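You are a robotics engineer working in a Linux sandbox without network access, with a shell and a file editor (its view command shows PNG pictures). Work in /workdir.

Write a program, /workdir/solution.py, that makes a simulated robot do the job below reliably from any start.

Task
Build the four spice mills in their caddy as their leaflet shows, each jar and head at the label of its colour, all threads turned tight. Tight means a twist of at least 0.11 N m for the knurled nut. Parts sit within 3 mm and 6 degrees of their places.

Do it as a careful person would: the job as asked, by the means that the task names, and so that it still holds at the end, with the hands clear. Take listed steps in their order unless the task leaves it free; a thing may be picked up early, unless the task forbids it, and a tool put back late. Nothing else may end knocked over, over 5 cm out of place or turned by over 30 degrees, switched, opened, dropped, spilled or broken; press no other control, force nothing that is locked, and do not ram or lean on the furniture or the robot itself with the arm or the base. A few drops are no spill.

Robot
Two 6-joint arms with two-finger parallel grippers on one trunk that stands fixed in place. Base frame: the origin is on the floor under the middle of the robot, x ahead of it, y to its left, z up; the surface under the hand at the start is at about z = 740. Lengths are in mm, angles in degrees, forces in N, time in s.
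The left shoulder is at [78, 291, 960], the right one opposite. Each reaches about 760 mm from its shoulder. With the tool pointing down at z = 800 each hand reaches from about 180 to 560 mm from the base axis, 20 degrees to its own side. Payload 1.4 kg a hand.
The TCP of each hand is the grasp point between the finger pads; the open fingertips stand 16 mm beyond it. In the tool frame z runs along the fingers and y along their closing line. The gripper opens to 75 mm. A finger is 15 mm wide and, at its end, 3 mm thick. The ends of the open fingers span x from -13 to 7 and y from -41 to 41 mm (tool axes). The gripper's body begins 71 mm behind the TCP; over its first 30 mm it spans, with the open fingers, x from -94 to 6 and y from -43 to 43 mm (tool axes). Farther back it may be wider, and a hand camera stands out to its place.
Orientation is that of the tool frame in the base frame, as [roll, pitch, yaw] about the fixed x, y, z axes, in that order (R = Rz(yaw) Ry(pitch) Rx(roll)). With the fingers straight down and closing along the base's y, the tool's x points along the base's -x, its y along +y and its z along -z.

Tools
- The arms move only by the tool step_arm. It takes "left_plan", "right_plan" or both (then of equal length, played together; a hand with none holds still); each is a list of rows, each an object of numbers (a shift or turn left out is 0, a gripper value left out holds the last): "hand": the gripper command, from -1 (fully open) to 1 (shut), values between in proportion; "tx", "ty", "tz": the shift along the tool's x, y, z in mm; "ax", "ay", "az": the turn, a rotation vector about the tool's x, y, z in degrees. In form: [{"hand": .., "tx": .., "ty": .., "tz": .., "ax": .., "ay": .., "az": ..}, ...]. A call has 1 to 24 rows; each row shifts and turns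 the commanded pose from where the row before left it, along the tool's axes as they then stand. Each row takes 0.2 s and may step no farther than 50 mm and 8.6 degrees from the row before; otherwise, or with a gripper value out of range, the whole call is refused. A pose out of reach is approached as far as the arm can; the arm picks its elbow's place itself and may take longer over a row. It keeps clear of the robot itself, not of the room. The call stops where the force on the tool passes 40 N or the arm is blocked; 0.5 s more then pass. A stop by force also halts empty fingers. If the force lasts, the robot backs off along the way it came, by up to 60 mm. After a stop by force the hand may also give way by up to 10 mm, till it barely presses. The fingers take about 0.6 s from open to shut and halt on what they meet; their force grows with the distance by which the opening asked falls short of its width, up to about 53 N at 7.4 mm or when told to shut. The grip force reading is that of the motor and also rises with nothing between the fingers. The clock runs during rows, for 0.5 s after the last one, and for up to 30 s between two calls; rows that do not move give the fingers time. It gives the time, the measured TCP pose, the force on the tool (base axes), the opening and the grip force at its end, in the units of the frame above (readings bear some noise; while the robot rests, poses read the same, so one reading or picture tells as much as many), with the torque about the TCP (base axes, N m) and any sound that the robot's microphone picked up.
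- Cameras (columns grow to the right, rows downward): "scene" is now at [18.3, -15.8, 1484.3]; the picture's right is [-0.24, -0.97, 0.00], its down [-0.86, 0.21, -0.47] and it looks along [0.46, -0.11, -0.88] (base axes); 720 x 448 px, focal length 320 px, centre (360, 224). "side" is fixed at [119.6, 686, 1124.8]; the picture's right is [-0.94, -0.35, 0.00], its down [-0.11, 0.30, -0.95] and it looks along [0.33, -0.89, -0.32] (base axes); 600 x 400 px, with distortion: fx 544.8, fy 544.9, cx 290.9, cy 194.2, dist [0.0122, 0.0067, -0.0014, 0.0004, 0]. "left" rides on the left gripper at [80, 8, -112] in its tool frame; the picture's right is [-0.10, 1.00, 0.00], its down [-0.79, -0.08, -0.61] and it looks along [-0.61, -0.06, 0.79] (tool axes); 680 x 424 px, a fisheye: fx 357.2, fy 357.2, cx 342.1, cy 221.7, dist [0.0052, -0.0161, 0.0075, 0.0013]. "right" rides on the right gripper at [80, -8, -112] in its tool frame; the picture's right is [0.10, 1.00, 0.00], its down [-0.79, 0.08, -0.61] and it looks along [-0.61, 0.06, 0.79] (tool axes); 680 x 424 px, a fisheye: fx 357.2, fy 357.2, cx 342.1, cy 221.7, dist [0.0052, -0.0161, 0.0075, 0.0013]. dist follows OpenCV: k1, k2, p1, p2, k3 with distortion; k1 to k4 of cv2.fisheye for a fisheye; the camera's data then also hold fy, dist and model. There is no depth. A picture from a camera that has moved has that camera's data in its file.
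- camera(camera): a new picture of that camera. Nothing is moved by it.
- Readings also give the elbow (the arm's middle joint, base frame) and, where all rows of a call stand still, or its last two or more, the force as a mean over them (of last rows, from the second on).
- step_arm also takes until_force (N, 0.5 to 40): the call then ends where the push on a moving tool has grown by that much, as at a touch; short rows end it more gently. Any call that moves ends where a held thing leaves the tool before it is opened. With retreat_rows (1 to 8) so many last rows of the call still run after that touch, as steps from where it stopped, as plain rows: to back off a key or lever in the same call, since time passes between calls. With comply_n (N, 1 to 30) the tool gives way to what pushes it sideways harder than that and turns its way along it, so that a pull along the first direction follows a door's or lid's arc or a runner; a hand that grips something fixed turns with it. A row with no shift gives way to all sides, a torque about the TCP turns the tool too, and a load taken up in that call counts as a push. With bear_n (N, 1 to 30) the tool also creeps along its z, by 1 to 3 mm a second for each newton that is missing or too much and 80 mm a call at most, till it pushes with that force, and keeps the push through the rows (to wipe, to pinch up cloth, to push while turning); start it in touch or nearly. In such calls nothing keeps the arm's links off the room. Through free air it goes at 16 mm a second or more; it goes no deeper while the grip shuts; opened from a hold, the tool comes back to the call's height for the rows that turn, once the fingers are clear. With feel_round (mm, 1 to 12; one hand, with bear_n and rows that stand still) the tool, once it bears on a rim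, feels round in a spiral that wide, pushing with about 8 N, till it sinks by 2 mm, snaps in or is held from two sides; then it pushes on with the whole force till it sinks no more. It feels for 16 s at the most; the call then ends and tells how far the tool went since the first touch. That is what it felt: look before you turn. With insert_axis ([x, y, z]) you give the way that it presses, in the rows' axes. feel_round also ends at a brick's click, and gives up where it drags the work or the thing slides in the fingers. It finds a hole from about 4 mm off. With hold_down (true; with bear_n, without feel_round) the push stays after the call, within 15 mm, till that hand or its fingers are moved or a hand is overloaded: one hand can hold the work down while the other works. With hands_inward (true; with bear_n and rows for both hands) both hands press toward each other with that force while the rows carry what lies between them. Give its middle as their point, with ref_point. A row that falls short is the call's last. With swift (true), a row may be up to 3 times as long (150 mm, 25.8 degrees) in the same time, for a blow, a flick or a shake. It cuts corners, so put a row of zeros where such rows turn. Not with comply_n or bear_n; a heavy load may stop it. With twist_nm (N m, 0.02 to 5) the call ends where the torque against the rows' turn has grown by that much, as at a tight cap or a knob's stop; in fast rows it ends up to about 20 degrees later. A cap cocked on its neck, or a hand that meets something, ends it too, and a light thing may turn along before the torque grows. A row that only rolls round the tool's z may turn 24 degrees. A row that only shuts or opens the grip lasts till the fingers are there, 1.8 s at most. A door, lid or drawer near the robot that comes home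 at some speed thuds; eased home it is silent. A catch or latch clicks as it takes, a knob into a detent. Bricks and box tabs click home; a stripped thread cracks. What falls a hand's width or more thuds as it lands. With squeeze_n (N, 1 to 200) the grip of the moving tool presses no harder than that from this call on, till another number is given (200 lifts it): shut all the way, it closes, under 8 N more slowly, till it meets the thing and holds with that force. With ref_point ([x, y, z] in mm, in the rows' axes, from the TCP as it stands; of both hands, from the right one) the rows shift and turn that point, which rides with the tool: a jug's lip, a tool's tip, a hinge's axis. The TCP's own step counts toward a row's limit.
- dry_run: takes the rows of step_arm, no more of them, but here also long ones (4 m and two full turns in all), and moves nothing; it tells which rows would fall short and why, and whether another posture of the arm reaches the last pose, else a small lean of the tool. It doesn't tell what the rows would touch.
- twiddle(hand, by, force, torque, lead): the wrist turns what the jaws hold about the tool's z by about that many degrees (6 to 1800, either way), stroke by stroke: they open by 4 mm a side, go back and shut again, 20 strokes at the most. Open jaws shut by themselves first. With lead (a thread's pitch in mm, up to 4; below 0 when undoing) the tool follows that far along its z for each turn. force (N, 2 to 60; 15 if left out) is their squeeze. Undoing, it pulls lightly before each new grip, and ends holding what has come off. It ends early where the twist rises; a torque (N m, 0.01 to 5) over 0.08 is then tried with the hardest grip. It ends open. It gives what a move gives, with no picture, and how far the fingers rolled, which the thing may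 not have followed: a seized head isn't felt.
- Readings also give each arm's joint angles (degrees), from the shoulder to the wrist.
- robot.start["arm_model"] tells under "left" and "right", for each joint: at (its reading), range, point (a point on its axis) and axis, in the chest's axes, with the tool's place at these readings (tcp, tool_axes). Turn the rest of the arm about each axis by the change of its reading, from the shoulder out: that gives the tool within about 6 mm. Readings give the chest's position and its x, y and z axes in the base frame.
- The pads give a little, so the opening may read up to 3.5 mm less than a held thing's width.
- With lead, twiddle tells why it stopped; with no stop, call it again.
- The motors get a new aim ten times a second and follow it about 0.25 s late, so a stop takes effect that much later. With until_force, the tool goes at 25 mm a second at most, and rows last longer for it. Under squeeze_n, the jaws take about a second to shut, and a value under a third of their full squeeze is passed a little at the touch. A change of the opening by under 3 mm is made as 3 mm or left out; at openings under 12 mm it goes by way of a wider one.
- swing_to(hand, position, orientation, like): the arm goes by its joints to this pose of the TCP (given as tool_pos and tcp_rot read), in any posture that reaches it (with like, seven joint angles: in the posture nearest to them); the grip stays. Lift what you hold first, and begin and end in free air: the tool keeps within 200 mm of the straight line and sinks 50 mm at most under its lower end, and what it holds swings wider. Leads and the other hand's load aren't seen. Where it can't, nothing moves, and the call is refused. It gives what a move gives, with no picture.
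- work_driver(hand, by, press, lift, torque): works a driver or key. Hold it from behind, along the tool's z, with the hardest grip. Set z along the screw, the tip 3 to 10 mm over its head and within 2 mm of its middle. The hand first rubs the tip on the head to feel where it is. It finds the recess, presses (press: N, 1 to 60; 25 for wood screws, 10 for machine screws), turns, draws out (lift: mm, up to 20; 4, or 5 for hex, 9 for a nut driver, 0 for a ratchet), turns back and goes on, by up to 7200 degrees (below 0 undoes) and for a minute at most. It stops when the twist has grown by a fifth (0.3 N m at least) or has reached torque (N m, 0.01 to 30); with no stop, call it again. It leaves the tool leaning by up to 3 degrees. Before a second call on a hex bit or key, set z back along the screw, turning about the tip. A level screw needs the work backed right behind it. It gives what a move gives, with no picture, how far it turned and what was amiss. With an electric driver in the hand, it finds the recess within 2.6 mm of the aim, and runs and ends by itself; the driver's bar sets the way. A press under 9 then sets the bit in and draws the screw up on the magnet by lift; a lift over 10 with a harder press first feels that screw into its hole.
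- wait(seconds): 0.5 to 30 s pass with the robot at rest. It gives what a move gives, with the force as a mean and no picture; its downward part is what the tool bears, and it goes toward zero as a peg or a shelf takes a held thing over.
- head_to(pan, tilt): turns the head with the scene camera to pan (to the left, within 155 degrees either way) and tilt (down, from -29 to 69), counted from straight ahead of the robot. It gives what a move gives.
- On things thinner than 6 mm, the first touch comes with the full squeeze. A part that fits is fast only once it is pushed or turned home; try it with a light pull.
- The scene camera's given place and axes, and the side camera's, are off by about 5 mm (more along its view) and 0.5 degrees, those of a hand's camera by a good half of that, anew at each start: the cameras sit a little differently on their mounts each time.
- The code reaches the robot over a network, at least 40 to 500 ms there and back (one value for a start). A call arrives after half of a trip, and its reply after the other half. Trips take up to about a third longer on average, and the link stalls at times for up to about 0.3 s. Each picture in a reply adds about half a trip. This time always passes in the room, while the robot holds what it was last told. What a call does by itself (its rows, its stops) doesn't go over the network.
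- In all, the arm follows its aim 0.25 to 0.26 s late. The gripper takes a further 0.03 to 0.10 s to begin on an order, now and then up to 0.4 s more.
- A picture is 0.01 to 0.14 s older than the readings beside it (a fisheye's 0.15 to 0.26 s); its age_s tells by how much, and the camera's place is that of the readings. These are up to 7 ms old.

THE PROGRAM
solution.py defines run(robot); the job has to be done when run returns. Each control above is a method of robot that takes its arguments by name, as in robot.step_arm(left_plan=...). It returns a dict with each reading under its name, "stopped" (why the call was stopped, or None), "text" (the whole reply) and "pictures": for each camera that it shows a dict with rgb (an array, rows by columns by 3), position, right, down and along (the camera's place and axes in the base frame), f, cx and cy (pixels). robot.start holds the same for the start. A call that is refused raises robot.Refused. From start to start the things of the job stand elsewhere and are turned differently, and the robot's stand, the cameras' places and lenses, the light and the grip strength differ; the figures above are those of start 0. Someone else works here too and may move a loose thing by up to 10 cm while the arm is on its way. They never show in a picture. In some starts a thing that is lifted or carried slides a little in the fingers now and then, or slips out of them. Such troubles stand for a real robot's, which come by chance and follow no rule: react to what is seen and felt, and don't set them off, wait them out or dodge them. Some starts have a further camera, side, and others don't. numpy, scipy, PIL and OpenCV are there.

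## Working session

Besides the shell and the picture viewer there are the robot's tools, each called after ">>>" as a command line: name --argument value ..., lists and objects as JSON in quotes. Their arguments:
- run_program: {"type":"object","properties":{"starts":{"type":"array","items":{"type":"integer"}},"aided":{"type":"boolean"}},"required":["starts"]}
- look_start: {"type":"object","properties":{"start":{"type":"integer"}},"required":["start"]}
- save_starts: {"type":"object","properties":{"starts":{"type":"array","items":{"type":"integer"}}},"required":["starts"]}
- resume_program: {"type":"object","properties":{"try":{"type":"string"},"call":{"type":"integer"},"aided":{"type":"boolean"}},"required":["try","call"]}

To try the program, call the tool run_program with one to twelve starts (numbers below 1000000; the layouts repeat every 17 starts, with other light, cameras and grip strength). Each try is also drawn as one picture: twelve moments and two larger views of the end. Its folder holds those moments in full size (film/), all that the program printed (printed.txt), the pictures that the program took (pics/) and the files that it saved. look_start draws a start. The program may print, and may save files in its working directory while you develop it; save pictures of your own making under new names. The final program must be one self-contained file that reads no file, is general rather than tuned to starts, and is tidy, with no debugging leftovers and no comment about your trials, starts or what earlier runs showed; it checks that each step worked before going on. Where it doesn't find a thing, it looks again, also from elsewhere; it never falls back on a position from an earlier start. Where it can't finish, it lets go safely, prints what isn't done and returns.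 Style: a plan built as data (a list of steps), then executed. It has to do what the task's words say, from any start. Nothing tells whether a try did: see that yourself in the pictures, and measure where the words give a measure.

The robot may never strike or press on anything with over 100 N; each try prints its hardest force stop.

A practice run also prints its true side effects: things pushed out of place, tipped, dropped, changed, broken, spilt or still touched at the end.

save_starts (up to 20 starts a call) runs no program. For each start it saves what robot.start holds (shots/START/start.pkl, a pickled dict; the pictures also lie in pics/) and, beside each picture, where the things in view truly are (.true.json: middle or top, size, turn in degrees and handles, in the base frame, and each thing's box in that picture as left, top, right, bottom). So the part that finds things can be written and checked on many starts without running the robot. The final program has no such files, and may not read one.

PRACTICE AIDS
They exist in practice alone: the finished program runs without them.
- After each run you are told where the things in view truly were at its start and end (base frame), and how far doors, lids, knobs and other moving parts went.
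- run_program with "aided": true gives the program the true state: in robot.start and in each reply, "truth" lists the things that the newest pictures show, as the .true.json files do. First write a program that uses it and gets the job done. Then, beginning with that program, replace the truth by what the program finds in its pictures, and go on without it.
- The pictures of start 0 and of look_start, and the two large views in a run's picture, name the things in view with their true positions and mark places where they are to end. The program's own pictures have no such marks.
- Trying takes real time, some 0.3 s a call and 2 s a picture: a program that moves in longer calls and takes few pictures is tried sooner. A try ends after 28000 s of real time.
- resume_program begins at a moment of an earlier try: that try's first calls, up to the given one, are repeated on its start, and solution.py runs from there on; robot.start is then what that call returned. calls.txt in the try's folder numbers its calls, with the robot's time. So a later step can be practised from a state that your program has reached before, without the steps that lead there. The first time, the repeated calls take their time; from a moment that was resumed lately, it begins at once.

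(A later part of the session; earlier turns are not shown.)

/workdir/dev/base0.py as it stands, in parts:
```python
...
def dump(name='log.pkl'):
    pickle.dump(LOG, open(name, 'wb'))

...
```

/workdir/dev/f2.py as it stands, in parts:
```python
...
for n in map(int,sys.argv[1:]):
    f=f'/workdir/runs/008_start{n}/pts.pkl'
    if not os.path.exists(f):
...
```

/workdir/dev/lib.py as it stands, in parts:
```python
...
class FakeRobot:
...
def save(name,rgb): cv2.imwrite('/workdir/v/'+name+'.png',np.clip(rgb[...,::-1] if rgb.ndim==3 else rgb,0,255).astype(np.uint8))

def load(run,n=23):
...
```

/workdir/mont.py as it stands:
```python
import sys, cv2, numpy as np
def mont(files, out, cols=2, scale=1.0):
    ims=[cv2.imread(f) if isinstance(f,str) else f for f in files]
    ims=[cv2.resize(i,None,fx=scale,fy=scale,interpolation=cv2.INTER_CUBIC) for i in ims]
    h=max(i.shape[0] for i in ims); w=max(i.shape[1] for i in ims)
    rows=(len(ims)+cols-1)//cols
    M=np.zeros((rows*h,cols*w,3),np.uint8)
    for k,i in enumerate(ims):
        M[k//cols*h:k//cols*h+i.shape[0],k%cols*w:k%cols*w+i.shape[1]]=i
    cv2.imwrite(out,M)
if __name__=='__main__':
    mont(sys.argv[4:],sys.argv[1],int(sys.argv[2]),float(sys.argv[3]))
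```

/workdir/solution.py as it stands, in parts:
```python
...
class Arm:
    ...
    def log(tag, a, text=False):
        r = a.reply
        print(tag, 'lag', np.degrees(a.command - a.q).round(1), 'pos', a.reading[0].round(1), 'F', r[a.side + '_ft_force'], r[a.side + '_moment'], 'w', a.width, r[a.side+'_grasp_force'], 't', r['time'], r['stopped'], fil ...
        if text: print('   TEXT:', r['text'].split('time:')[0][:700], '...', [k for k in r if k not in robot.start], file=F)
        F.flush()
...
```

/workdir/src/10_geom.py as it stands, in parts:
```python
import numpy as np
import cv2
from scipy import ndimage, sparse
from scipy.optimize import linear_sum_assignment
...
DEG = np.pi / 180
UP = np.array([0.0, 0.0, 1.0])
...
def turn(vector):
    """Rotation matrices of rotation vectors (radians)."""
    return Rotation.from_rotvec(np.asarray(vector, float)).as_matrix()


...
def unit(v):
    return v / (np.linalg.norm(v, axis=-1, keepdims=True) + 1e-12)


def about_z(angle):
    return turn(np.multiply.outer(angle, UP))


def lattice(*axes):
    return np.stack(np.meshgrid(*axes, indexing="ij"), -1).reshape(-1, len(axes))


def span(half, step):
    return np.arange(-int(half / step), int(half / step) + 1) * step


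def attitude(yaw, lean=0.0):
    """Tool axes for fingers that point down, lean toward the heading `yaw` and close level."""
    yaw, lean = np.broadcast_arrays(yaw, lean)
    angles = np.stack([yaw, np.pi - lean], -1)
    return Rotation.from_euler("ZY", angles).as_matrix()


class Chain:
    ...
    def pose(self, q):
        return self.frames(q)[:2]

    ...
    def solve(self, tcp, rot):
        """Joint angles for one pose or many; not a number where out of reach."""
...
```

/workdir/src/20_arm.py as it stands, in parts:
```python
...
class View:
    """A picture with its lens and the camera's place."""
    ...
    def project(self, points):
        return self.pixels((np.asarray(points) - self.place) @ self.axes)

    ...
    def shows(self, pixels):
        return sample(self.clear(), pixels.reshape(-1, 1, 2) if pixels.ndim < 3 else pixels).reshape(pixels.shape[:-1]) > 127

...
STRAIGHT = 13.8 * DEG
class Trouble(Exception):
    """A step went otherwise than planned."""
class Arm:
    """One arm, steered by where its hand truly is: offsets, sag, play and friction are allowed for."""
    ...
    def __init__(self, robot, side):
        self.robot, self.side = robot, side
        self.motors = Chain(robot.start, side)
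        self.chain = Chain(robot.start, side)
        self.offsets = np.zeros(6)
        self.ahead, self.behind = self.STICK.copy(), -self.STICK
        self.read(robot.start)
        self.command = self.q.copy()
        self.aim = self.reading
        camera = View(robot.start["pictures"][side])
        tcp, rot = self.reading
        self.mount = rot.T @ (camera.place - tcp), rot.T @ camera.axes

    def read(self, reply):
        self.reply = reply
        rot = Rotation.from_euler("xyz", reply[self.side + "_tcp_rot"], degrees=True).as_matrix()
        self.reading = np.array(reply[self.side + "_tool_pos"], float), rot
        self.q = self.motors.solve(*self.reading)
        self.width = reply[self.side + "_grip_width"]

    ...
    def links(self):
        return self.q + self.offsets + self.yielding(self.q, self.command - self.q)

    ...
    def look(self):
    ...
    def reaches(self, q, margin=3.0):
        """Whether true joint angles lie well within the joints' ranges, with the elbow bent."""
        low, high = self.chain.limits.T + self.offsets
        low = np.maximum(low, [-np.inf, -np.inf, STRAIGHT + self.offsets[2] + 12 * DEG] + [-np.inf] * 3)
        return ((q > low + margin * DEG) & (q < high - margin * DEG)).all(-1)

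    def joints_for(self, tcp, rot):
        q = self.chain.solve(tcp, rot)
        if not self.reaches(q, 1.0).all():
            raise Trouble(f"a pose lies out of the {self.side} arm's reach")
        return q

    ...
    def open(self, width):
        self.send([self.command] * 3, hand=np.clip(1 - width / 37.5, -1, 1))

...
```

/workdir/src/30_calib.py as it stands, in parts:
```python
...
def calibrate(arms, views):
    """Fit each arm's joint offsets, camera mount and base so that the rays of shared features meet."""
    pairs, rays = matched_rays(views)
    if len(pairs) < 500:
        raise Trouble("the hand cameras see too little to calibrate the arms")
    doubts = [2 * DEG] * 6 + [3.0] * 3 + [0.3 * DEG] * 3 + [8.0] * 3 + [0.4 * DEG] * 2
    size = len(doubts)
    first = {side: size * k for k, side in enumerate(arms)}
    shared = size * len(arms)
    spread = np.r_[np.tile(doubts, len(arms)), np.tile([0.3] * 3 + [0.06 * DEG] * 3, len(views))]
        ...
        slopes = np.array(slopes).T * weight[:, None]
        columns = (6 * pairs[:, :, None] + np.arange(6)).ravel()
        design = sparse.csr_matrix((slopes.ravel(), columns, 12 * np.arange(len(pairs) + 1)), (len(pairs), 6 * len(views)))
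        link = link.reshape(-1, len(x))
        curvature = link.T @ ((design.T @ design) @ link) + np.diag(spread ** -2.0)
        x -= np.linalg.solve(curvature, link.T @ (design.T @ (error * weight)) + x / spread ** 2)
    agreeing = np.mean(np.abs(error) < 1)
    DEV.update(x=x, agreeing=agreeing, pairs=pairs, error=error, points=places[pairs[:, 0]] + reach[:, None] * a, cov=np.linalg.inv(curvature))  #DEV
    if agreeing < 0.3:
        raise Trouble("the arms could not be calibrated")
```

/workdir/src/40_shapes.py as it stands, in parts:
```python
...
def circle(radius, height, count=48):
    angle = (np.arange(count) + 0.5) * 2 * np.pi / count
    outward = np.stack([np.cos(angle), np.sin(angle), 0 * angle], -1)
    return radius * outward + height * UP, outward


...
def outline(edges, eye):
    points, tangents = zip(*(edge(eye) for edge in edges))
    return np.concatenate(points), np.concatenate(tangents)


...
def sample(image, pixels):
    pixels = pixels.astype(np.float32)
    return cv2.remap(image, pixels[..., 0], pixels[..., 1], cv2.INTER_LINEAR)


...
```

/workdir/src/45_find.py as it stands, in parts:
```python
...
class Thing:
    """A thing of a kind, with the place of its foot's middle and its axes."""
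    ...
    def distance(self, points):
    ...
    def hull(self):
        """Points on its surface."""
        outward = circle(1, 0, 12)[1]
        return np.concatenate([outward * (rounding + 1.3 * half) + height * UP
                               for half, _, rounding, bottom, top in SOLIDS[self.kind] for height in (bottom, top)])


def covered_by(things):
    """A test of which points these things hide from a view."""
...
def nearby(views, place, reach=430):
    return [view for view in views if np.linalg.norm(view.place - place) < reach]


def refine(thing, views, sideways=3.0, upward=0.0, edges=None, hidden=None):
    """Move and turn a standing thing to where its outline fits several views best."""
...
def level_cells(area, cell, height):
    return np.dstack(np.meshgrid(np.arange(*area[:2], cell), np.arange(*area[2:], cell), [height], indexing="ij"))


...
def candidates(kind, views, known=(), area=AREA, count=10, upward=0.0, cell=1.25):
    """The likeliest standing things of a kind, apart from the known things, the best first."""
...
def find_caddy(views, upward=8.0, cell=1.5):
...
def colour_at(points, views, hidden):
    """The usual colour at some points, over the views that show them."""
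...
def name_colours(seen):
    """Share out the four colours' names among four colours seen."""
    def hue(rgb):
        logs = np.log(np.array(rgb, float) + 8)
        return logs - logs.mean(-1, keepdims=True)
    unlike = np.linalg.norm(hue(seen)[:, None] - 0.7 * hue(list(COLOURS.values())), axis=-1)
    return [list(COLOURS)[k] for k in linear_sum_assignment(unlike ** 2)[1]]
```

View /workdir/v/a.png

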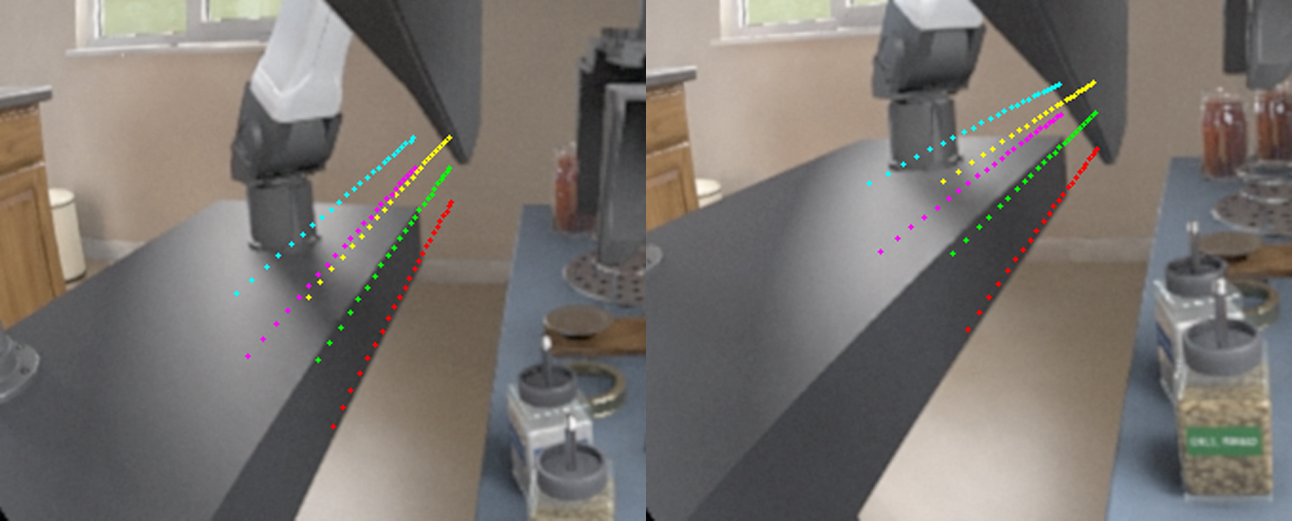

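```bash
cd /workdir && cat > src/50_room.py <<'EOF'


# ---------------------------------------------------------------- keeping clear

def hand_balls(width):
    """Centres (tool frame) and radii of balls that stand for the hand, its wrist and its camera."""
    slices = [(16.5, -11, 3), (4, -17, 7), (-12, -28, 11), (-30, -42, 18), (-50, -64, 26), (-62, -90, 27)]
    balls = [(x, side * (width / 2 + y), z, 0) for z, back, thickness in slices
             for x in np.linspace(back, 6, 3) for y in (0, thickness) for side in (1, -1)]
    balls += [(x, y, -68, 2) for x in np.linspace(-92, 4, 5) for y in np.linspace(-40, 40, 5)]
    balls += [(-44, 0, -110, 42), (-44, 0, -166, 48), (15, 0, -122, 12), (45, 0, -122, 12), (84, 0, -118, 24)]
    return np.array(balls, float)


class Room:
    """What stands on and round the table."""

    CELL = 5.0

    def __init__(self):
        self.things = [Thing("bench", (15, 0, 872))]
        self.free = None

    def without(self, *things):
        return [thing for thing in self.things if thing not in things]

    def map_table(self, views):
        """Note how far each spot of the table lies from anything that is not bare table or a known thing."""
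        cells = level_cells(AREA, self.CELL, TABLE)
        apart = np.min([thing.distance(cells + 5 * UP) for thing in self.things if thing.kind in TOPS], 0)
        votes, count = 0, 0
        for view in views:
            pixels = view.project(cells)
            seen = view.shows(pixels)
            logs = np.log(sample(cv2.blur(view.rgb, (3, 3)), pixels) + 8.0)
            tint, bare = logs[..., 2] - logs[..., 0], seen & (apart > 8) & (apart < 20)
            if bare.sum() > 30:
                usual = np.median(tint[bare])
                votes, count = votes + (seen & (np.abs(tint - usual) < max(0.5 * abs(usual), 0.08))), count + seen
        known = np.min([thing.distance(cells + 5 * UP) for thing in self.things], 0) < 12
        self.free = ndimage.distance_transform_edt((votes > 0.35 * count) | known) * self.CELL

    def bare_round(self, points):
        cells = (points[..., :2] - [AREA[0], AREA[2]]) / self.CELL
        return ndimage.map_coordinates(self.free, np.moveaxis(cells, -1, 0), order=1, mode="nearest")

    def gap(self, tcp, rot, balls, things=None):
        """The least room (mm) that balls in the tool's frame have, at each of several poses."""
        points = tcp[..., None, :] + balls[:, :3] @ np.swapaxes(rot, -1, -2)
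        room = points[..., 2] - TABLE + 4
        low, high = points.reshape(-1, 3).min(0), points.reshape(-1, 3).max(0)
        for thing in self.things if things is None else things:
            if thing.kind not in TOPS or np.linalg.norm(np.clip(thing.place, low, high)[:2] - thing.place[:2]) < 90:
                room = np.minimum(room, thing.distance(points))
        return (room - balls[:, 3]).min(-1)

    def crowding(self, tcp, rot, balls):
        """How far (mm) low parts of the hand come into the unknown things on the table."""
        points = tcp[..., None, :] + balls[:, :3] @ np.swapaxes(rot, -1, -2)
        depth = np.minimum(TABLE + 30 - points[..., 2], 8 - self.bare_round(points)) + balls[:, 3]
        return np.clip(depth.max(-1), 0, 10)


def find_leaflet(points, caddy):
    """The upright plane of features behind the caddy."""
    local = (points - caddy.place) @ caddy.axes
    local = local[(np.abs(local - [170, 0, 180]) < [140, 220, 130]).all(1)]
    terms, weights = np.c_[np.ones(len(local)), local[:, 1:]], np.ones(len(local))
    if len(local) < 100:
        return []
    for scale in (30, 10, 5, 3, 2, 2):
        plane = np.linalg.lstsq(terms * weights[:, None], local[:, 0] * weights, rcond=None)[0]
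        weights = 1 / (1 + ((local[:, 0] - terms @ plane) / scale) ** 2)
    normal = unit(np.r_[1, -plane[1:]])
    level = unit(np.cross(UP, normal))
    return [Thing("leaflet", caddy.place + caddy.axes @ [plane[0], 0, 0], caddy.axes @ np.array([normal, level, np.cross(normal, level)]).T)]
EOF
cat > src/55_plan.py <<'EOF'


# ---------------------------------------------------------------- choosing grips

PAD = np.array([-1.0, 0.0, 11.0])
# Per kind: height of the fingertips over its foot, its width there, the opening and the squeeze.
GRIPS = {"jar": (49, 45, 68, 25), "ring": (8, 30, 46, 12), "cone": (17.5, 14.5, 32, 12), "head": (10, 45.5, 62, 15), "nut": (2, 22, 38, 15)}
LEANS = np.arange(-15, 56, 5) * DEG
HEADINGS = span(135, 7.5) * DEG
RISES = np.array([0, 15, 30, 45, 65, 85, 105, 125, 150.0])


def grip_pose(kind, foot, rot):
    """Where the TCP stands when the tool, with these axes, holds a standing thing."""
    lowest = np.maximum(-(rot @ ([4.5, 0, 16] - PAD))[..., 2], -(rot @ ([-10, 0, 16] - PAD))[..., 2])
    return foot + (GRIPS[kind][0] + lowest)[..., None] * UP - rot @ PAD


def lane(tcp, rot, rise):
    """The way out of a working pose: straight up at first, then also back along the tool."""
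    rise = np.asarray(rise)[..., None]
    return tcp + np.minimum(rise, 45) * UP + np.maximum(rise - 45, 0) * unit(UP - rot[..., 2])


def posture_cost(arm, q):
    low, high = arm.chain.limits.T + arm.offsets
    tight = np.minimum(np.minimum(q - low, high - q).min(-1), (q[..., 2] - arm.offsets[2] - STRAIGHT - 12 * DEG) / 2) / DEG
    return np.maximum(12 - tight, 0) / 8 + ((q[..., 4] / DEG - 90) / 45) ** 2 + (q[..., 5] / DEG / 90) ** 2


class Grip:
    """A way for an arm to hold a standing thing at a place, with the length of the lane that leads there."""

    def __init__(self, arm, rot, rise, cost):
        self.arm, self.rot, self.rise, self.cost = arm, rot, rise, cost


def grips_at(room, arm, thing, beside, own=()):
    """The best grip for each lean on a thing, among the things beside it; its own supports may be touched."""
    headings = thing.yaw + span(180, 90) * DEG if thing.kind == "jar" else HEADINGS
    leans, headings = lattice(LEANS, headings).T
    rot = attitude(headings, leans)
    tcp = lane(grip_pose(thing.kind, thing.place, rot)[:, None], rot[:, None], RISES)
    q = arm.chain.solve(tcp, np.broadcast_to(rot[:, None], tcp.shape + (3,)))
    reached = arm.reaches(q)
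    kept = reached[:, :4].all(1)
    if not kept.any():
        return {}
    leans, rot, tcp, q, reached = leans[kept], rot[kept][:, None], tcp[kept], q[kept], reached[kept]
    balls = hand_balls(GRIPS[thing.kind][2])
    carried = np.pad(thing.hull(), ((0, 0), (0, 1))), thing.place + tcp - tcp[:, :1], thing.axes
    others = [other for other in beside if other not in own]
    gap = room.gap(tcp, rot, balls, others)
    gap[:, 1:] = np.minimum(gap, room.gap(*carried[1:], carried[0], others))[:, 1:]
    spare = np.minimum(room.gap(tcp, rot, balls, [*beside, thing]), room.gap(*carried[1:], carried[0], beside))
    usable = np.cumprod(reached & (gap > 3), 1) * (RISES >= 45)
    end = np.argmax(usable * np.minimum(spare, 20), 1)
    every = np.arange(len(end))
    cost = (posture_cost(arm, q[:, 0]) + ((leans / DEG - 10) / 25) ** 2 + np.maximum(20 - spare[every, end], 0) / 4
            + np.maximum(10 - np.minimum.accumulate(gap, 1)[every, end], 0) / 3 + room.crowding(tcp[:, 0], rot[:, 0], balls) / 3)
    best = {}
    for k in np.argsort(cost):
        if usable[k, end[k]] and spare[k, end[k]] > 8:
            best.setdefault(leans[k], Grip(arm, rot[k, 0], RISES[end[k]], cost[k]))
    return best


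def best_pair(takes, gives):
    """The cheapest pair of grips of one arm with the same lean, or None."""
    pairs = [(take[lean], give[lean]) for take, give in zip(takes, gives) for lean in take if lean in give]
    return min(pairs, key=lambda pair: pair[0].cost + pair[1].cost, default=None)


def free_spots(room, beside, radius, count=14):
    """Bare spots of the table, spread out, those near both arms first."""
    cells = level_cells(AREA, 10.0, TABLE).reshape(-1, 3)
    space = np.min([other.distance(cells + 5 * UP) for other in beside] + [room.bare_round(cells)], 0) - radius
    merit = np.hypot(cells[:, 0] - 330, cells[:, 1] + 50) - 4 * np.minimum(space, 40)
    spots = []
    for k in np.argsort(merit):
        if space[k] > 15 and len(spots) < count and all(np.linalg.norm(cells[k] - spot) > 55 for spot in spots):
            spots.append(cells[k])
    return spots


def plan_carry(room, arms, thing, goal, own=()):
    """The next leg on a thing's way to its goal: a grip to take it, a grip to give it and where it then stands.

    Where no one grip serves both ends well, the leg ends on a bare spot of the table.
    """
    beside = room.without(thing)
    takes = [grips_at(room, arm, thing, beside) for arm in arms]
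    gives = [grips_at(room, arm, goal, beside, own) for arm in arms]
    legs, direct = [], best_pair(takes, gives)
    if direct:
        legs.append((direct[0].cost + direct[1].cost, *direct, goal))
    if any(takes) and any(gives) and (not direct or legs[0][0] > 9):
        for spot in free_spots(room, beside, np.linalg.norm(thing.hull()[:, :2], axis=1).max()):
            for yaw in span(30, 30) * DEG if thing.kind == "jar" else [0.0]:
                stop = Thing(thing.kind, spot, about_z(yaw))
                there = [grips_at(room, arm, stop, beside) for arm in arms]
                first, second = best_pair(takes, there), best_pair(there, gives)
                if first and second:
                    legs.append((3 + 0.5 * (first[1].cost + second[0].cost) + first[0].cost + second[1].cost, *first, stop))
    if not legs:
        raise Trouble(f"no arm can {'take' if not any(takes) else 'bring'} the {thing}")
    return min(legs, key=lambda leg: leg[0])[1:]
EOF
cat > src/60_job.py <<'EOF'


# ---------------------------------------------------------------- moving about and looking

# Poses for the first look round: TCP, heading, lean and sway.
SURVEY = {
    "right": [(290, -460, 950, -10, -6, 0), (400, -470, 920, 25, 25, 6), (430, -350, 900, -30, 38, -5), (330, -330, 900, 45, 0, 5),
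              (400, -260, 900, -55, 5, 0), (260, -200, 970, -15, -10, -8), (430, -180, 920, 5, 22, 8), (380, -120, 910, 70, 10, -6),
              (400, -60, 930, -40, 8, 0), (440, -20, 950, 15, 38, -6), (290, -30, 940, 45, -2, 8), (370, 70, 940, 10, 20, 0)],
    "left": [(280, 260, 970, -20, -8, 0), (420, 280, 940, -45, 15, 6), (450, 220, 950, 5, 38, -6), (370, 170, 930, 40, 5, 6),
             (260, 130, 960, -10, -6, -8), (430, 110, 930, -10, 20, 0), (380, 60, 930, -85, 8, -6), (450, 20, 940, -30, 40, 8),
             (370, 10, 930, 15, 14, 0), (290, -30, 940, -55, 4, 6), (380, -110, 925, -20, 30, -6)]}
SURE = 0.8


class Hands:
    """Both arms in their room; one works while the other waits aside."""

    def __init__(self, robot):
        self.arms = {side: Arm(robot, side) for side in ("left", "right")}
        self.room = Room()
        self.busy = None
        self.load = None

    def balls(self, arm):
        balls = hand_balls(arm.width)
        if self.load is None:
            return balls
        return np.r_[balls, np.pad(self.load.place + self.load.hull() @ self.load.axes.T, ((0, 0), (0, 1)))]

    def travel(self, arm, tcp, rot, width=None):
        """Go to a pose in free air, drawing up as far as the things on the way need."""
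        if self.busy not in (None, arm):
            self.park()
        self.busy = arm
        ends, balls = (arm.links(), arm.joints_for(tcp, rot)), self.balls(arm)
        if width is not None:
            balls = np.r_[balls, hand_balls(width)]

        def drawn_up(q, share):
            high = q.copy()
            high[1:4] = 3 * DEG, 95 * DEG, min(q[1:4].sum() - 98 * DEG, 78 * DEG)
            return q + share * (high - q)

        def gaps(start, end):
            path = np.linspace(start, end, int(np.abs(end - start).max() / DEG / 2) + 2)
            return self.room.gap(*map(np.array, zip(*map(arm.chain.pose, path))), balls)

        shares = (0, 0.15, 0.3, 0.5, 0.75, 1)
        leads = [{share: gaps(q, drawn_up(q, share)) for share in shares} for q in ends]
        ways = []
        for pair in sorted(itertools.product(shares, shares), key=sum):
            vias = [drawn_up(q, share) for q, share in zip(ends, pair)]
            gap = np.r_[leads[0][pair[0]], gaps(*vias), leads[1][pair[1]][::-1]]
            steps = np.arange(len(gap))
            wanted = np.minimum(24, np.minimum(gap[0] + 1.5 * steps, gap[-1] + 1.5 * steps[::-1]) - 4)
            ways.append(((gap - wanted).min(), vias))
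            if ways[-1][0] > 0:
                break
        spare, vias = max(ways, key=lambda way: way[0])
        if spare < -14:
            raise Trouble(f"the {arm.side} arm has no free way")
        goals = [via for via, end in zip(vias, ends) if np.abs(via - end).max() > DEG]
        arm.sweep(*goals, ends[1], hand=None if width is None else 1 - width / 37.5)

    def park(self):
        if self.busy is not None:
            self.travel(self.busy, *self.busy.aside)
            self.busy = None

    def look_at(self, place, unlike=(), distance=230, arms=None):
        """A new view of a place, from a clear line of sight and another side than some earlier views."""
        heading, lean, away = lattice(span(120, 15) * DEG, np.arange(-10, 51, 10) * DEG, distance + np.array([0, 50, 100, 160])).T
        rot = attitude(heading, lean)
        sight = rot @ [-np.sin(17 * DEG), 0, np.cos(17 * DEG)]
        eye = place - away[:, None] * sight
        tcp = eye - rot @ [80, 0, -112]
        probes = place - np.arange(20, 200, 12.0)[:, None, None] * sight
        blocking = [thing for thing in self.room.things if thing.distance(place) > 12 or thing.kind not in TOPS]
        cost = away / 100 + ((np.arccos(-sight[:, 2]) / DEG - 35) / 25) ** 2
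        cost += np.clip(12 - np.min([thing.distance(probes).min(0) for thing in blocking], 0), 0, 20) / 5
        for view in unlike:
            cost += np.maximum(40 - np.arccos(np.clip(sight @ unit(place - view.place), -1, 1)) / DEG, 0) / 12
        cost[self.room.gap(tcp, rot, hand_balls(75)) < 28] = np.inf
        choices = []
        for arm in arms or self.arms.values():
            q = arm.chain.solve(tcp, rot)
            total = np.where(arm.reaches(q), cost + 0.5 * posture_cost(arm, q) + 1.0 * (arm is not self.busy), np.inf)
            choices.append((total.min(), arm, total.argmin()))
        total, arm, k = min(choices, key=lambda choice: choice[0])
        if total == np.inf:
            return []
        self.travel(arm, tcp[k], rot[k], 75)
        return [arm.look()]

    def move_frame(self, rot, shift, views):
        """Turn and shift the frame in which the arms, some views and the things are told."""
        for arm in self.arms.values():
            arm.chain.tilt, arm.chain.shift = rot @ arm.chain.tilt, rot @ arm.chain.shift + shift
        for view in views:
            view.tcp, view.tool = rot @ view.tcp + shift, rot @ view.tool
            view.place, view.axes = rot @ view.place + shift, rot @ view.axes
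        for thing in self.room.things[1:]:
            thing.place = rot @ thing.place + shift

    def look_round(self):
        views = []
        for arm in self.arms.values():
            arm.sweep(arm.chain.solve(*arm.aside))
        for side, poses in SURVEY.items():
            arm = self.arms[side]
            for *tcp, heading, lean, sway in poses:
                arm.sweep(arm.chain.solve(np.array(tcp, float), attitude(heading * DEG, lean * DEG) @ turn([sway * DEG, 0, 0])))
                views.append(arm.look())
            arm.sweep(arm.chain.solve(*arm.aside))
        return views

    def take_stock(self, views, upward=0.0):
        """List the parts that the views show for sure; gives the doubtful ones that might make up the full count."""
        self.room.things = [thing for thing in self.room.things if thing.kind not in TOPS]
        doubtful = []
        for kind in TOPS:
            found = candidates(kind, views, self.room.things, upward=upward)
            sure = [thing for thing in found if thing.score > SURE and thing.seen > 1][:4]
            note(kind, [(t.place.round().tolist(), round(t.score, 2), t.seen) for t in found[:6]])  #DEV
            self.room.things += sure
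            doubtful += [thing for thing in found if thing not in sure][:2 * (4 - len(sure))]
        return doubtful

    def survey(self):
        """Calibrate the arms, level their frame on the table and find everything."""
        views = self.look_round()
        points = calibrate(self.arms, views)
        self.caddy = find_caddy(views)
        if self.caddy.score < SURE:
            raise Trouble("the caddy was not found")
        self.room.things += [self.caddy] + find_leaflet(points, self.caddy)
        self.move_frame(np.eye(3), (TABLE - self.caddy.place[2]) * UP, views)
        self.take_stock(views, upward=4)
        marks = np.array([thing.place for thing in self.room.things if thing.kind in ("caddy", "ring", "cone", "head")])
        middle = marks.mean(0)
        slope = np.linalg.lstsq(np.r_[marks[:, :2] - middle[:2], 100 * np.eye(2)], np.r_[marks[:, 2] - middle[2], 0, 0], rcond=None)[0]
        rot = turn([-slope[1], slope[0], 0])
        self.move_frame(rot, np.r_[middle[:2], TABLE] - rot @ middle, views)
        note('level', slope / DEG, middle, [round(t.place[2] - TABLE, 1) for t in self.room.things[1:]])  #DEV
        corners = [(-120, 330), (0, 330), (120, 290), (65, 100), (65, -100), (120, -290), (0, -330), (-120, -330)]
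        for x, y in corners * 2:
            place = self.caddy.place + self.caddy.axes @ [x, y, 10]
            good = [view for view in nearby(views, place, 330) if view.shows(view.project(place[None]))[0]
                    and not covered_by(self.room.things)(view, place[None])[0]]
            if len(good) < 3:
                views += self.look_at(place, good, 260)
        for _ in range(3):
            doubtful = self.take_stock(views)
            if not doubtful:
                break
            for thing in doubtful:
                views += self.look_at(thing.place, nearby(views, thing.place, 300))
        refine(self.caddy, nearby(views, self.caddy.place), 1, 1, hidden=covered_by(self.room.without(self.caddy)))
        self.room.map_table(views)
        self.name_things(views)
        return views

    def name_things(self, views):
        patch = lattice(span(1, 0.5), span(1, 0.5))
        spots = {"head": circle(10, 30, 12)[0],
                 "jar": np.concatenate([np.c_[np.full(25, 22.5), patch * [15, 7] + [0, 40.5]] @ about_z(k * np.pi / 2) for k in range(4)])}
        for kind, points in spots.items():
            things = [thing for thing in self.room.things if thing.kind == kind]
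            hidden = covered_by(self.room.things)
            seen = [colour_at(thing.place + points @ thing.axes.T, nearby(views, thing.place), hidden) for thing in things]
            for thing, colour in zip(things, name_colours(seen)):
                thing.colour = colour
            note(kind, seen, [t.colour for t in things])  #DEV
        labels = [self.caddy.place + np.c_[patch * [6, 28] + [-42.8, y], np.full(25, 11.5)] @ self.caddy.axes.T for y in POCKETS]
        seen = [colour_at(points, nearby(views, self.caddy.place), covered_by(self.room.things)) for points in labels]
        self.pockets = dict(zip(name_colours(seen), POCKETS))
        note('pockets', seen, self.pockets)  #DEV
EOF
python - <<'EOF'
s=open('/workdir/src/20_arm.py').read()
s=s.replace('''        camera = View(robot.start["pictures"][side])''','''        outward = 1 if side == "left" else -1
        self.aside = np.array([230.0, 470 * outward, 1020]), attitude(0.3 * outward)
        camera = View(robot.start["pictures"][side])''')
open('/workdir/src/20_arm.py','w').write(s)
s=open('/workdir/src/10_geom.py').read()
s=s.replace('import numpy as np\nimport cv2\n','import itertools\n\nimport cv2\nimport numpy as np\n')
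open('/workdir/src/10_geom.py','w').write(s)
s=open('/workdir/src/30_calib.py').read()
s=s.replace('''    if agreeing < 0.3:
        raise Trouble("the arms could not be calibrated")''','''    sides = np.array([view.side for view in views])[pairs]
    across = np.mean(np.abs(error[sides[:, 0] != sides[:, 1]]) < 1)
    note('calibration', round(agreeing, 2), round(across, 2), np.degrees(x[:6]), np.degrees(x[17:23]), x[34:].reshape(-1, 6)[:, :3].std(0))  #DEV
    if min(agreeing, across) < 0.25:
        raise Trouble("the arms could not be calibrated")
    return (places[pairs[:, 0]] + reach[:, None] * a)[np.abs(error) < 0.5]''')
s=s.replace('''so that the rays of shared features meet."""''','''so that the rays of shared features meet; gives where."""''')
open('/workdir/src/30_calib.py','w').write(s)
EOF
cat > dev/head.py <<'EOF'
import pickle, os, copy, time as _time
import numpy as np
np.set_printoptions(precision=2, suppress=True, linewidth=220, legacy='1.25')
DEV = {'calls': 0, 'n': 0}
def note(*a):
    if DEV.get('quiet'): return
    if DEV.get('stdout'): print(*a); return
    with open('log.txt', 'a') as f: print(f"[{DEV['calls']}]", *a, file=f)
class Counted:
    def __init__(s, r): s.r = r; s.start = r.start; s.Refused = r.Refused
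    def __getattr__(s, k):
        f = getattr(s.r, k)
        def g(**kw):
            out = f(**kw); DEV['calls'] += 1; return out
        return g
def slim(v):
    return {k: x for k, x in vars(v).items() if k not in ('field', 'mask')}
def freeze(o):
    "object graph -> plain data, so that it can be read under another module name"
    import io
    class P(pickle.Pickler):
        def persistent_id(s, x):
            if isinstance(x, type) and x.__name__ in ('Thing', 'Arm', 'Chain', 'Room', 'Hands', 'Job', 'View', 'Grip', 'Mill'): return x.__name__
            if type(x).__name__ in ('Counted', 'FakeRobot', 'SimRobot'): return 'robot'
    b = io.BytesIO(); P(b).dump(o); return b.getvalue()
def thaw(data, robot=None):
    import io
    class U(pickle.Unpickler):
        def persistent_load(s, k): return robot if k == 'robot' else (globals().get('Job', globals()['Hands']) if k == 'Hands' else globals()[k])
    return U(io.BytesIO(data)).load()
def checkpoint(job):
    open(f"state_{DEV['calls']:04d}.pkl", 'wb').write(freeze(job))
def snap(tag, view, *things):
    "picture with outlines"
    import cv2
    os.makedirs('snaps', exist_ok=True); DEV['n'] += 1
    U = []
    for t in things:
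        pts, _ = outline(OUTLINES[t.kind], (view.place - t.place) @ t.axes); U.append(view.project(t.place + pts @ t.axes.T))
    c = (U[0].min(0) + U[0].max(0)) / 2; r = max(60, (U[0].max(0) - U[0].min(0)).max() * .75)
    s = 330 / (2 * r); M = np.array([[-s, 0, 165 + s * c[0]], [0, -s, 165 + s * c[1]]])
    im = cv2.warpAffine((255 * (view.rgb / 255.) ** .7).astype(np.uint8), M, (330, 330), flags=cv2.INTER_CUBIC)[..., ::-1].copy()
    for u, col in zip(U, ((0, 255, 255), (255, 0, 255), (0, 255, 0), (255, 255, 0))):
        for p in u @ M[:, :2].T + M[:, 2]:
            if np.abs(p).max() < 1000: cv2.circle(im, (int(p[0] * 16), int(p[1] * 16)), 10, col, -1, cv2.LINE_AA, 4)
    cv2.putText(im, f"{DEV['calls']} {tag}", (3, 12), 0, .42, (0, 255, 0))
    name = f"snaps/{DEV['calls']:04d}_{DEV['n']:03d}_{tag.replace(' ', '_')}"
    cv2.imwrite(name + '.png', im)
    open(name + '.pkl', 'wb').write(freeze((slim(view), things)))
EOF
cat > build.sh <<'EOF'
#!/bin/bash
# build.sh dev/eN.py : experiment = dev helpers + library + experiment's run()
cd /workdir; cat dev/head.py src/[1-8]*.py "$@" > solution.py; python -m py_compile solution.py
EOF
cat > dev/e7.py <<'EOF'
def run(robot):
    job = Hands(Counted(robot))
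    views = job.survey()
    job.park()
    checkpoint(job)
    open('views.pkl', 'wb').write(freeze([slim(v) for v in views]))
    print(len(views), 'views', [sum(t.kind == k for t in job.room.things) for k in TOPS])
EOF
./build.sh dev/e7.py
python - <<'EOF'
s=open('/workdir/dev/lib.py').read()
s=s.replace("DEV={}\n","exec(open('/workdir/dev/head.py').read()); DEV['stdout']=True\n")
open('/workdir/dev/lib.py','w').write(s)
EOF
cd dev && cat > t1.py <<'EOF'
from lib import *
# offline smoke test of the survey with replayed views and a robot that only checks rows
n=int(sys.argv[1]); V,arms=load(f'008_start{n}')
job=Hands(FakeRobot(n)); job.look_round=lambda: V
for a in job.arms.values():
    def sweep(*g,hand=None,a=a): a.q=g[-1]-a.offsets; a.command=a.q.copy(); print('   sweep',a.side,len(g),a.pose()[0])
    a.sweep=sweep; a.look=lambda: V[0]; a.q=a.chain.solve(*a.aside); a.command=a.q.copy()
t0=time.time(); job.survey(); print(time.time()-t0)
save('a',np.clip(job.room.free[::-1,::-1]*4,0,255).repeat(3,0).repeat(3,1))
EOF
python t1.py 3 2>&1 | cut -c1-250 | tail -42
```

```text
   sweep right 1 [ 229.4  -469.42 1017.91]
   sweep left 1 [526.41 164.02 875.13]
   sweep left 2 [590.03 139.17 898.21]
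   sweep left 1 [ 229.33  469.32 1017.91]
   sweep right 1 [ 586.96 -124.93  864.09]
   sweep right 1 [ 590.19 -278.11  874.19]
   sweep right 1 [ 625.2  -450.34  863.42]
   sweep right 1 [ 526.71 -495.7   874.69]
   sweep right 1 [ 454.09 -487.81  881.65]
jar [([419.0, 142.0, 740.0], 1.14, 9), ([534.0, 76.0, 740.0], 1.06, 12), ([430.0, 59.0, 740.0], 1.0, 14), ([576.0, 162.0, 740.0], 0.85, 6), ([384.0, -421.0, 740.0], 0.55, 20), ([344.0, -495.0, 740.0], 0.53, 19)]
head [([428.0, -411.0, 740.0], 1.87, 21), ([516.0, -400.0, 740.0], 1.64, 5), ([390.0, -510.0, 740.0], 1.57, 18), ([531.0, 337.0, 740.0], 0.57, 3), ([416.0, 238.0, 740.0], 0.55, 6), ([316.0, -443.0, 740.0], 0.47, 18)]
ring [([682.0, 132.0, 740.0], 1.77, 1), ([410.0, -262.0, 740.0], 1.68, 24), ([620.0, -414.0, 740.0], 1.45, 2), ([616.0, 39.0, 740.0], 1.38, 5), ([396.0, -346.0, 740.0], 0.6, 21), ([402.0, -122.0, 740.0], 0.53, 11)]
cone [([404.0, -340.0, 740.0], 1.53, 21), ([449.0, -346.0, 740.0], 1.46, 5), ([412.0, -22.0, 740.0], 1.27, 10), ([368.0, 53.0, 740.0], 1.14, 8), ([272.0, -470.0, 740.0], 0.72, 18), ([221.0, -324.0, 740.0], 0.41, 20)]
nut [([472.0, -264.0, 740.0], 1.4, 5), ([424.0, -189.0, 740.0], 1.33, 10), ([407.0, -124.0, 740.0], 1.32, 11), ([533.0, -490.0, 740.0], 1.31, 3), ([690.0, 133.0, 740.0], 1.05, 1), ([274.0, -470.0, 740.0], 0.56, 18)]
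   sweep right 1 [ 229.4  -469.42 1017.91]
   sweep left 1 [502.21 336.69 841.05]
   sweep left 1 [400.18 259.97 842.76]
   sweep left 1 [596.91 214.3  901.21]
   sweep left 3 [ 357.2  -277.31  809.33]
jar [([419.0, 142.0, 740.0], 1.14, 9), ([534.0, 76.0, 740.0], 1.06, 12), ([430.0, 59.0, 740.0], 1.0, 14), ([576.0, 162.0, 740.0], 0.85, 6), ([384.0, -421.0, 740.0], 0.56, 24), ([344.0, -495.0, 740.0], 0.54, 23)]
head [([428.0, -411.0, 740.0], 1.87, 25), ([516.0, -400.0, 740.0], 1.64, 5), ([390.0, -510.0, 740.0], 1.58, 22), ([531.0, 337.0, 740.0], 0.57, 3), ([416.0, 238.0, 740.0], 0.55, 6), ([316.0, -443.0, 740.0], 0.48, 22)]
ring [([682.0, 132.0, 740.0], 1.77, 1), ([410.0, -262.0, 740.0], 1.69, 28), ([620.0, -414.0, 740.0], 1.45, 2), ([616.0, 39.0, 740.0], 1.38, 5), ([396.0, -346.0, 740.0], 0.62, 25), ([402.0, -122.0, 740.0], 0.53, 11)]
cone [([404.0, -340.0, 740.0], 1.53, 25), ([449.0, -346.0, 740.0], 1.46, 5), ([412.0, -22.0, 740.0], 1.27, 10), ([368.0, 53.0, 740.0], 1.14, 8), ([272.0, -470.0, 740.0], 0.73, 22), ([221.0, -324.0, 740.0], 0.41, 24)]
nut [([472.0, -264.0, 740.0], 1.4, 5), ([407.0, -124.0, 740.0], 1.32, 11), ([533.0, -490.0, 740.0], 1.31, 3), ([424.0, -189.0, 740.0], 1.3, 10), ([690.0, 133.0, 740.0], 1.05, 1), ([274.0, -470.0, 740.0], 0.57, 22)]
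   sweep left 3 [502.21 336.69 841.05]
   sweep left 1 [400.18 259.97 842.76]
   sweep left 1 [596.91 214.3  901.21]
   sweep left 3 [ 357.2  -277.31  809.33]
jar [([419.0, 142.0, 740.0], 1.14, 9), ([534.0, 76.0, 740.0], 1.06, 12), ([430.0, 59.0, 740.0], 1.0, 14), ([576.0, 162.0, 740.0], 0.85, 6), ([384.0, -421.0, 740.0], 0.58, 28), ([344.0, -495.0, 740.0], 0.54, 27)]
head [([428.0, -411.0, 740.0], 1.88, 29), ([516.0, -400.0, 740.0], 1.64, 5), ([390.0, -510.0, 740.0], 1.58, 26), ([416.0, 238.0, 740.0], 0.55, 6), ([316.0, -443.0, 740.0], 0.48, 26), ([392.0, -279.0, 740.0], 0.45, 32)]
ring [([682.0, 132.0, 740.0], 1.77, 1), ([410.0, -262.0, 740.0], 1.7, 32), ([620.0, -414.0, 740.0], 1.45, 2), ([616.0, 39.0, 740.0], 1.38, 5), ([396.0, -346.0, 740.0], 0.64, 29), ([402.0, -122.0, 740.0], 0.53, 11)]
cone [([404.0, -340.0, 740.0], 1.53, 29), ([449.0, -346.0, 740.0], 1.46, 5), ([412.0, -22.0, 740.0], 1.27, 10), ([368.0, 53.0, 740.0], 1.14, 8), ([272.0, -470.0, 740.0], 0.73, 26), ([221.0, -324.0, 740.0], 0.42, 28)]
nut [([472.0, -264.0, 740.0], 1.4, 5), ([407.0, -124.0, 740.0], 1.32, 11), ([533.0, -490.0, 740.0], 1.31, 3), ([424.0, -189.0, 740.0], 1.3, 10), ([690.0, 133.0, 740.0], 1.05, 1), ([274.0, -470.0, 740.0], 0.57, 26)]
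   sweep left 2 [400.18 259.97 842.76]
   sweep left 1 [ 229.33  469.32 1017.91]
   sweep right 1 [ 233.83 -441.27  871.62]
   sweep right 1 [541.94  -6.97 910.29]
   sweep right 1 [ 400.59 -321.72  842.82]
head [array([232., 141., 137.]), array([ 92. , 146. ,  91.5]), array([144., 138., 138.])] ['red', 'green', 'black']
jar [array([ 68. ,  83. , 111.5]), array([122.,  61.,  60.]), array([66., 86., 67.]), array([50., 50., 53.])] ['blue', 'red', 'green', 'black']
pockets [array([ 88. , 106.5, 144. ]), array([169. ,  76. ,  70.5]), array([119. , 115.5, 110.5]), array([115. , 150. , 114.5])] {'blue': 117.0, 'red': 39.0, 'black': -39.0, 'green': -117.0}
70.71982026100159
```

```bash
cd /workdir
./build.sh dev/e7.py
```

```text
(no output)
```

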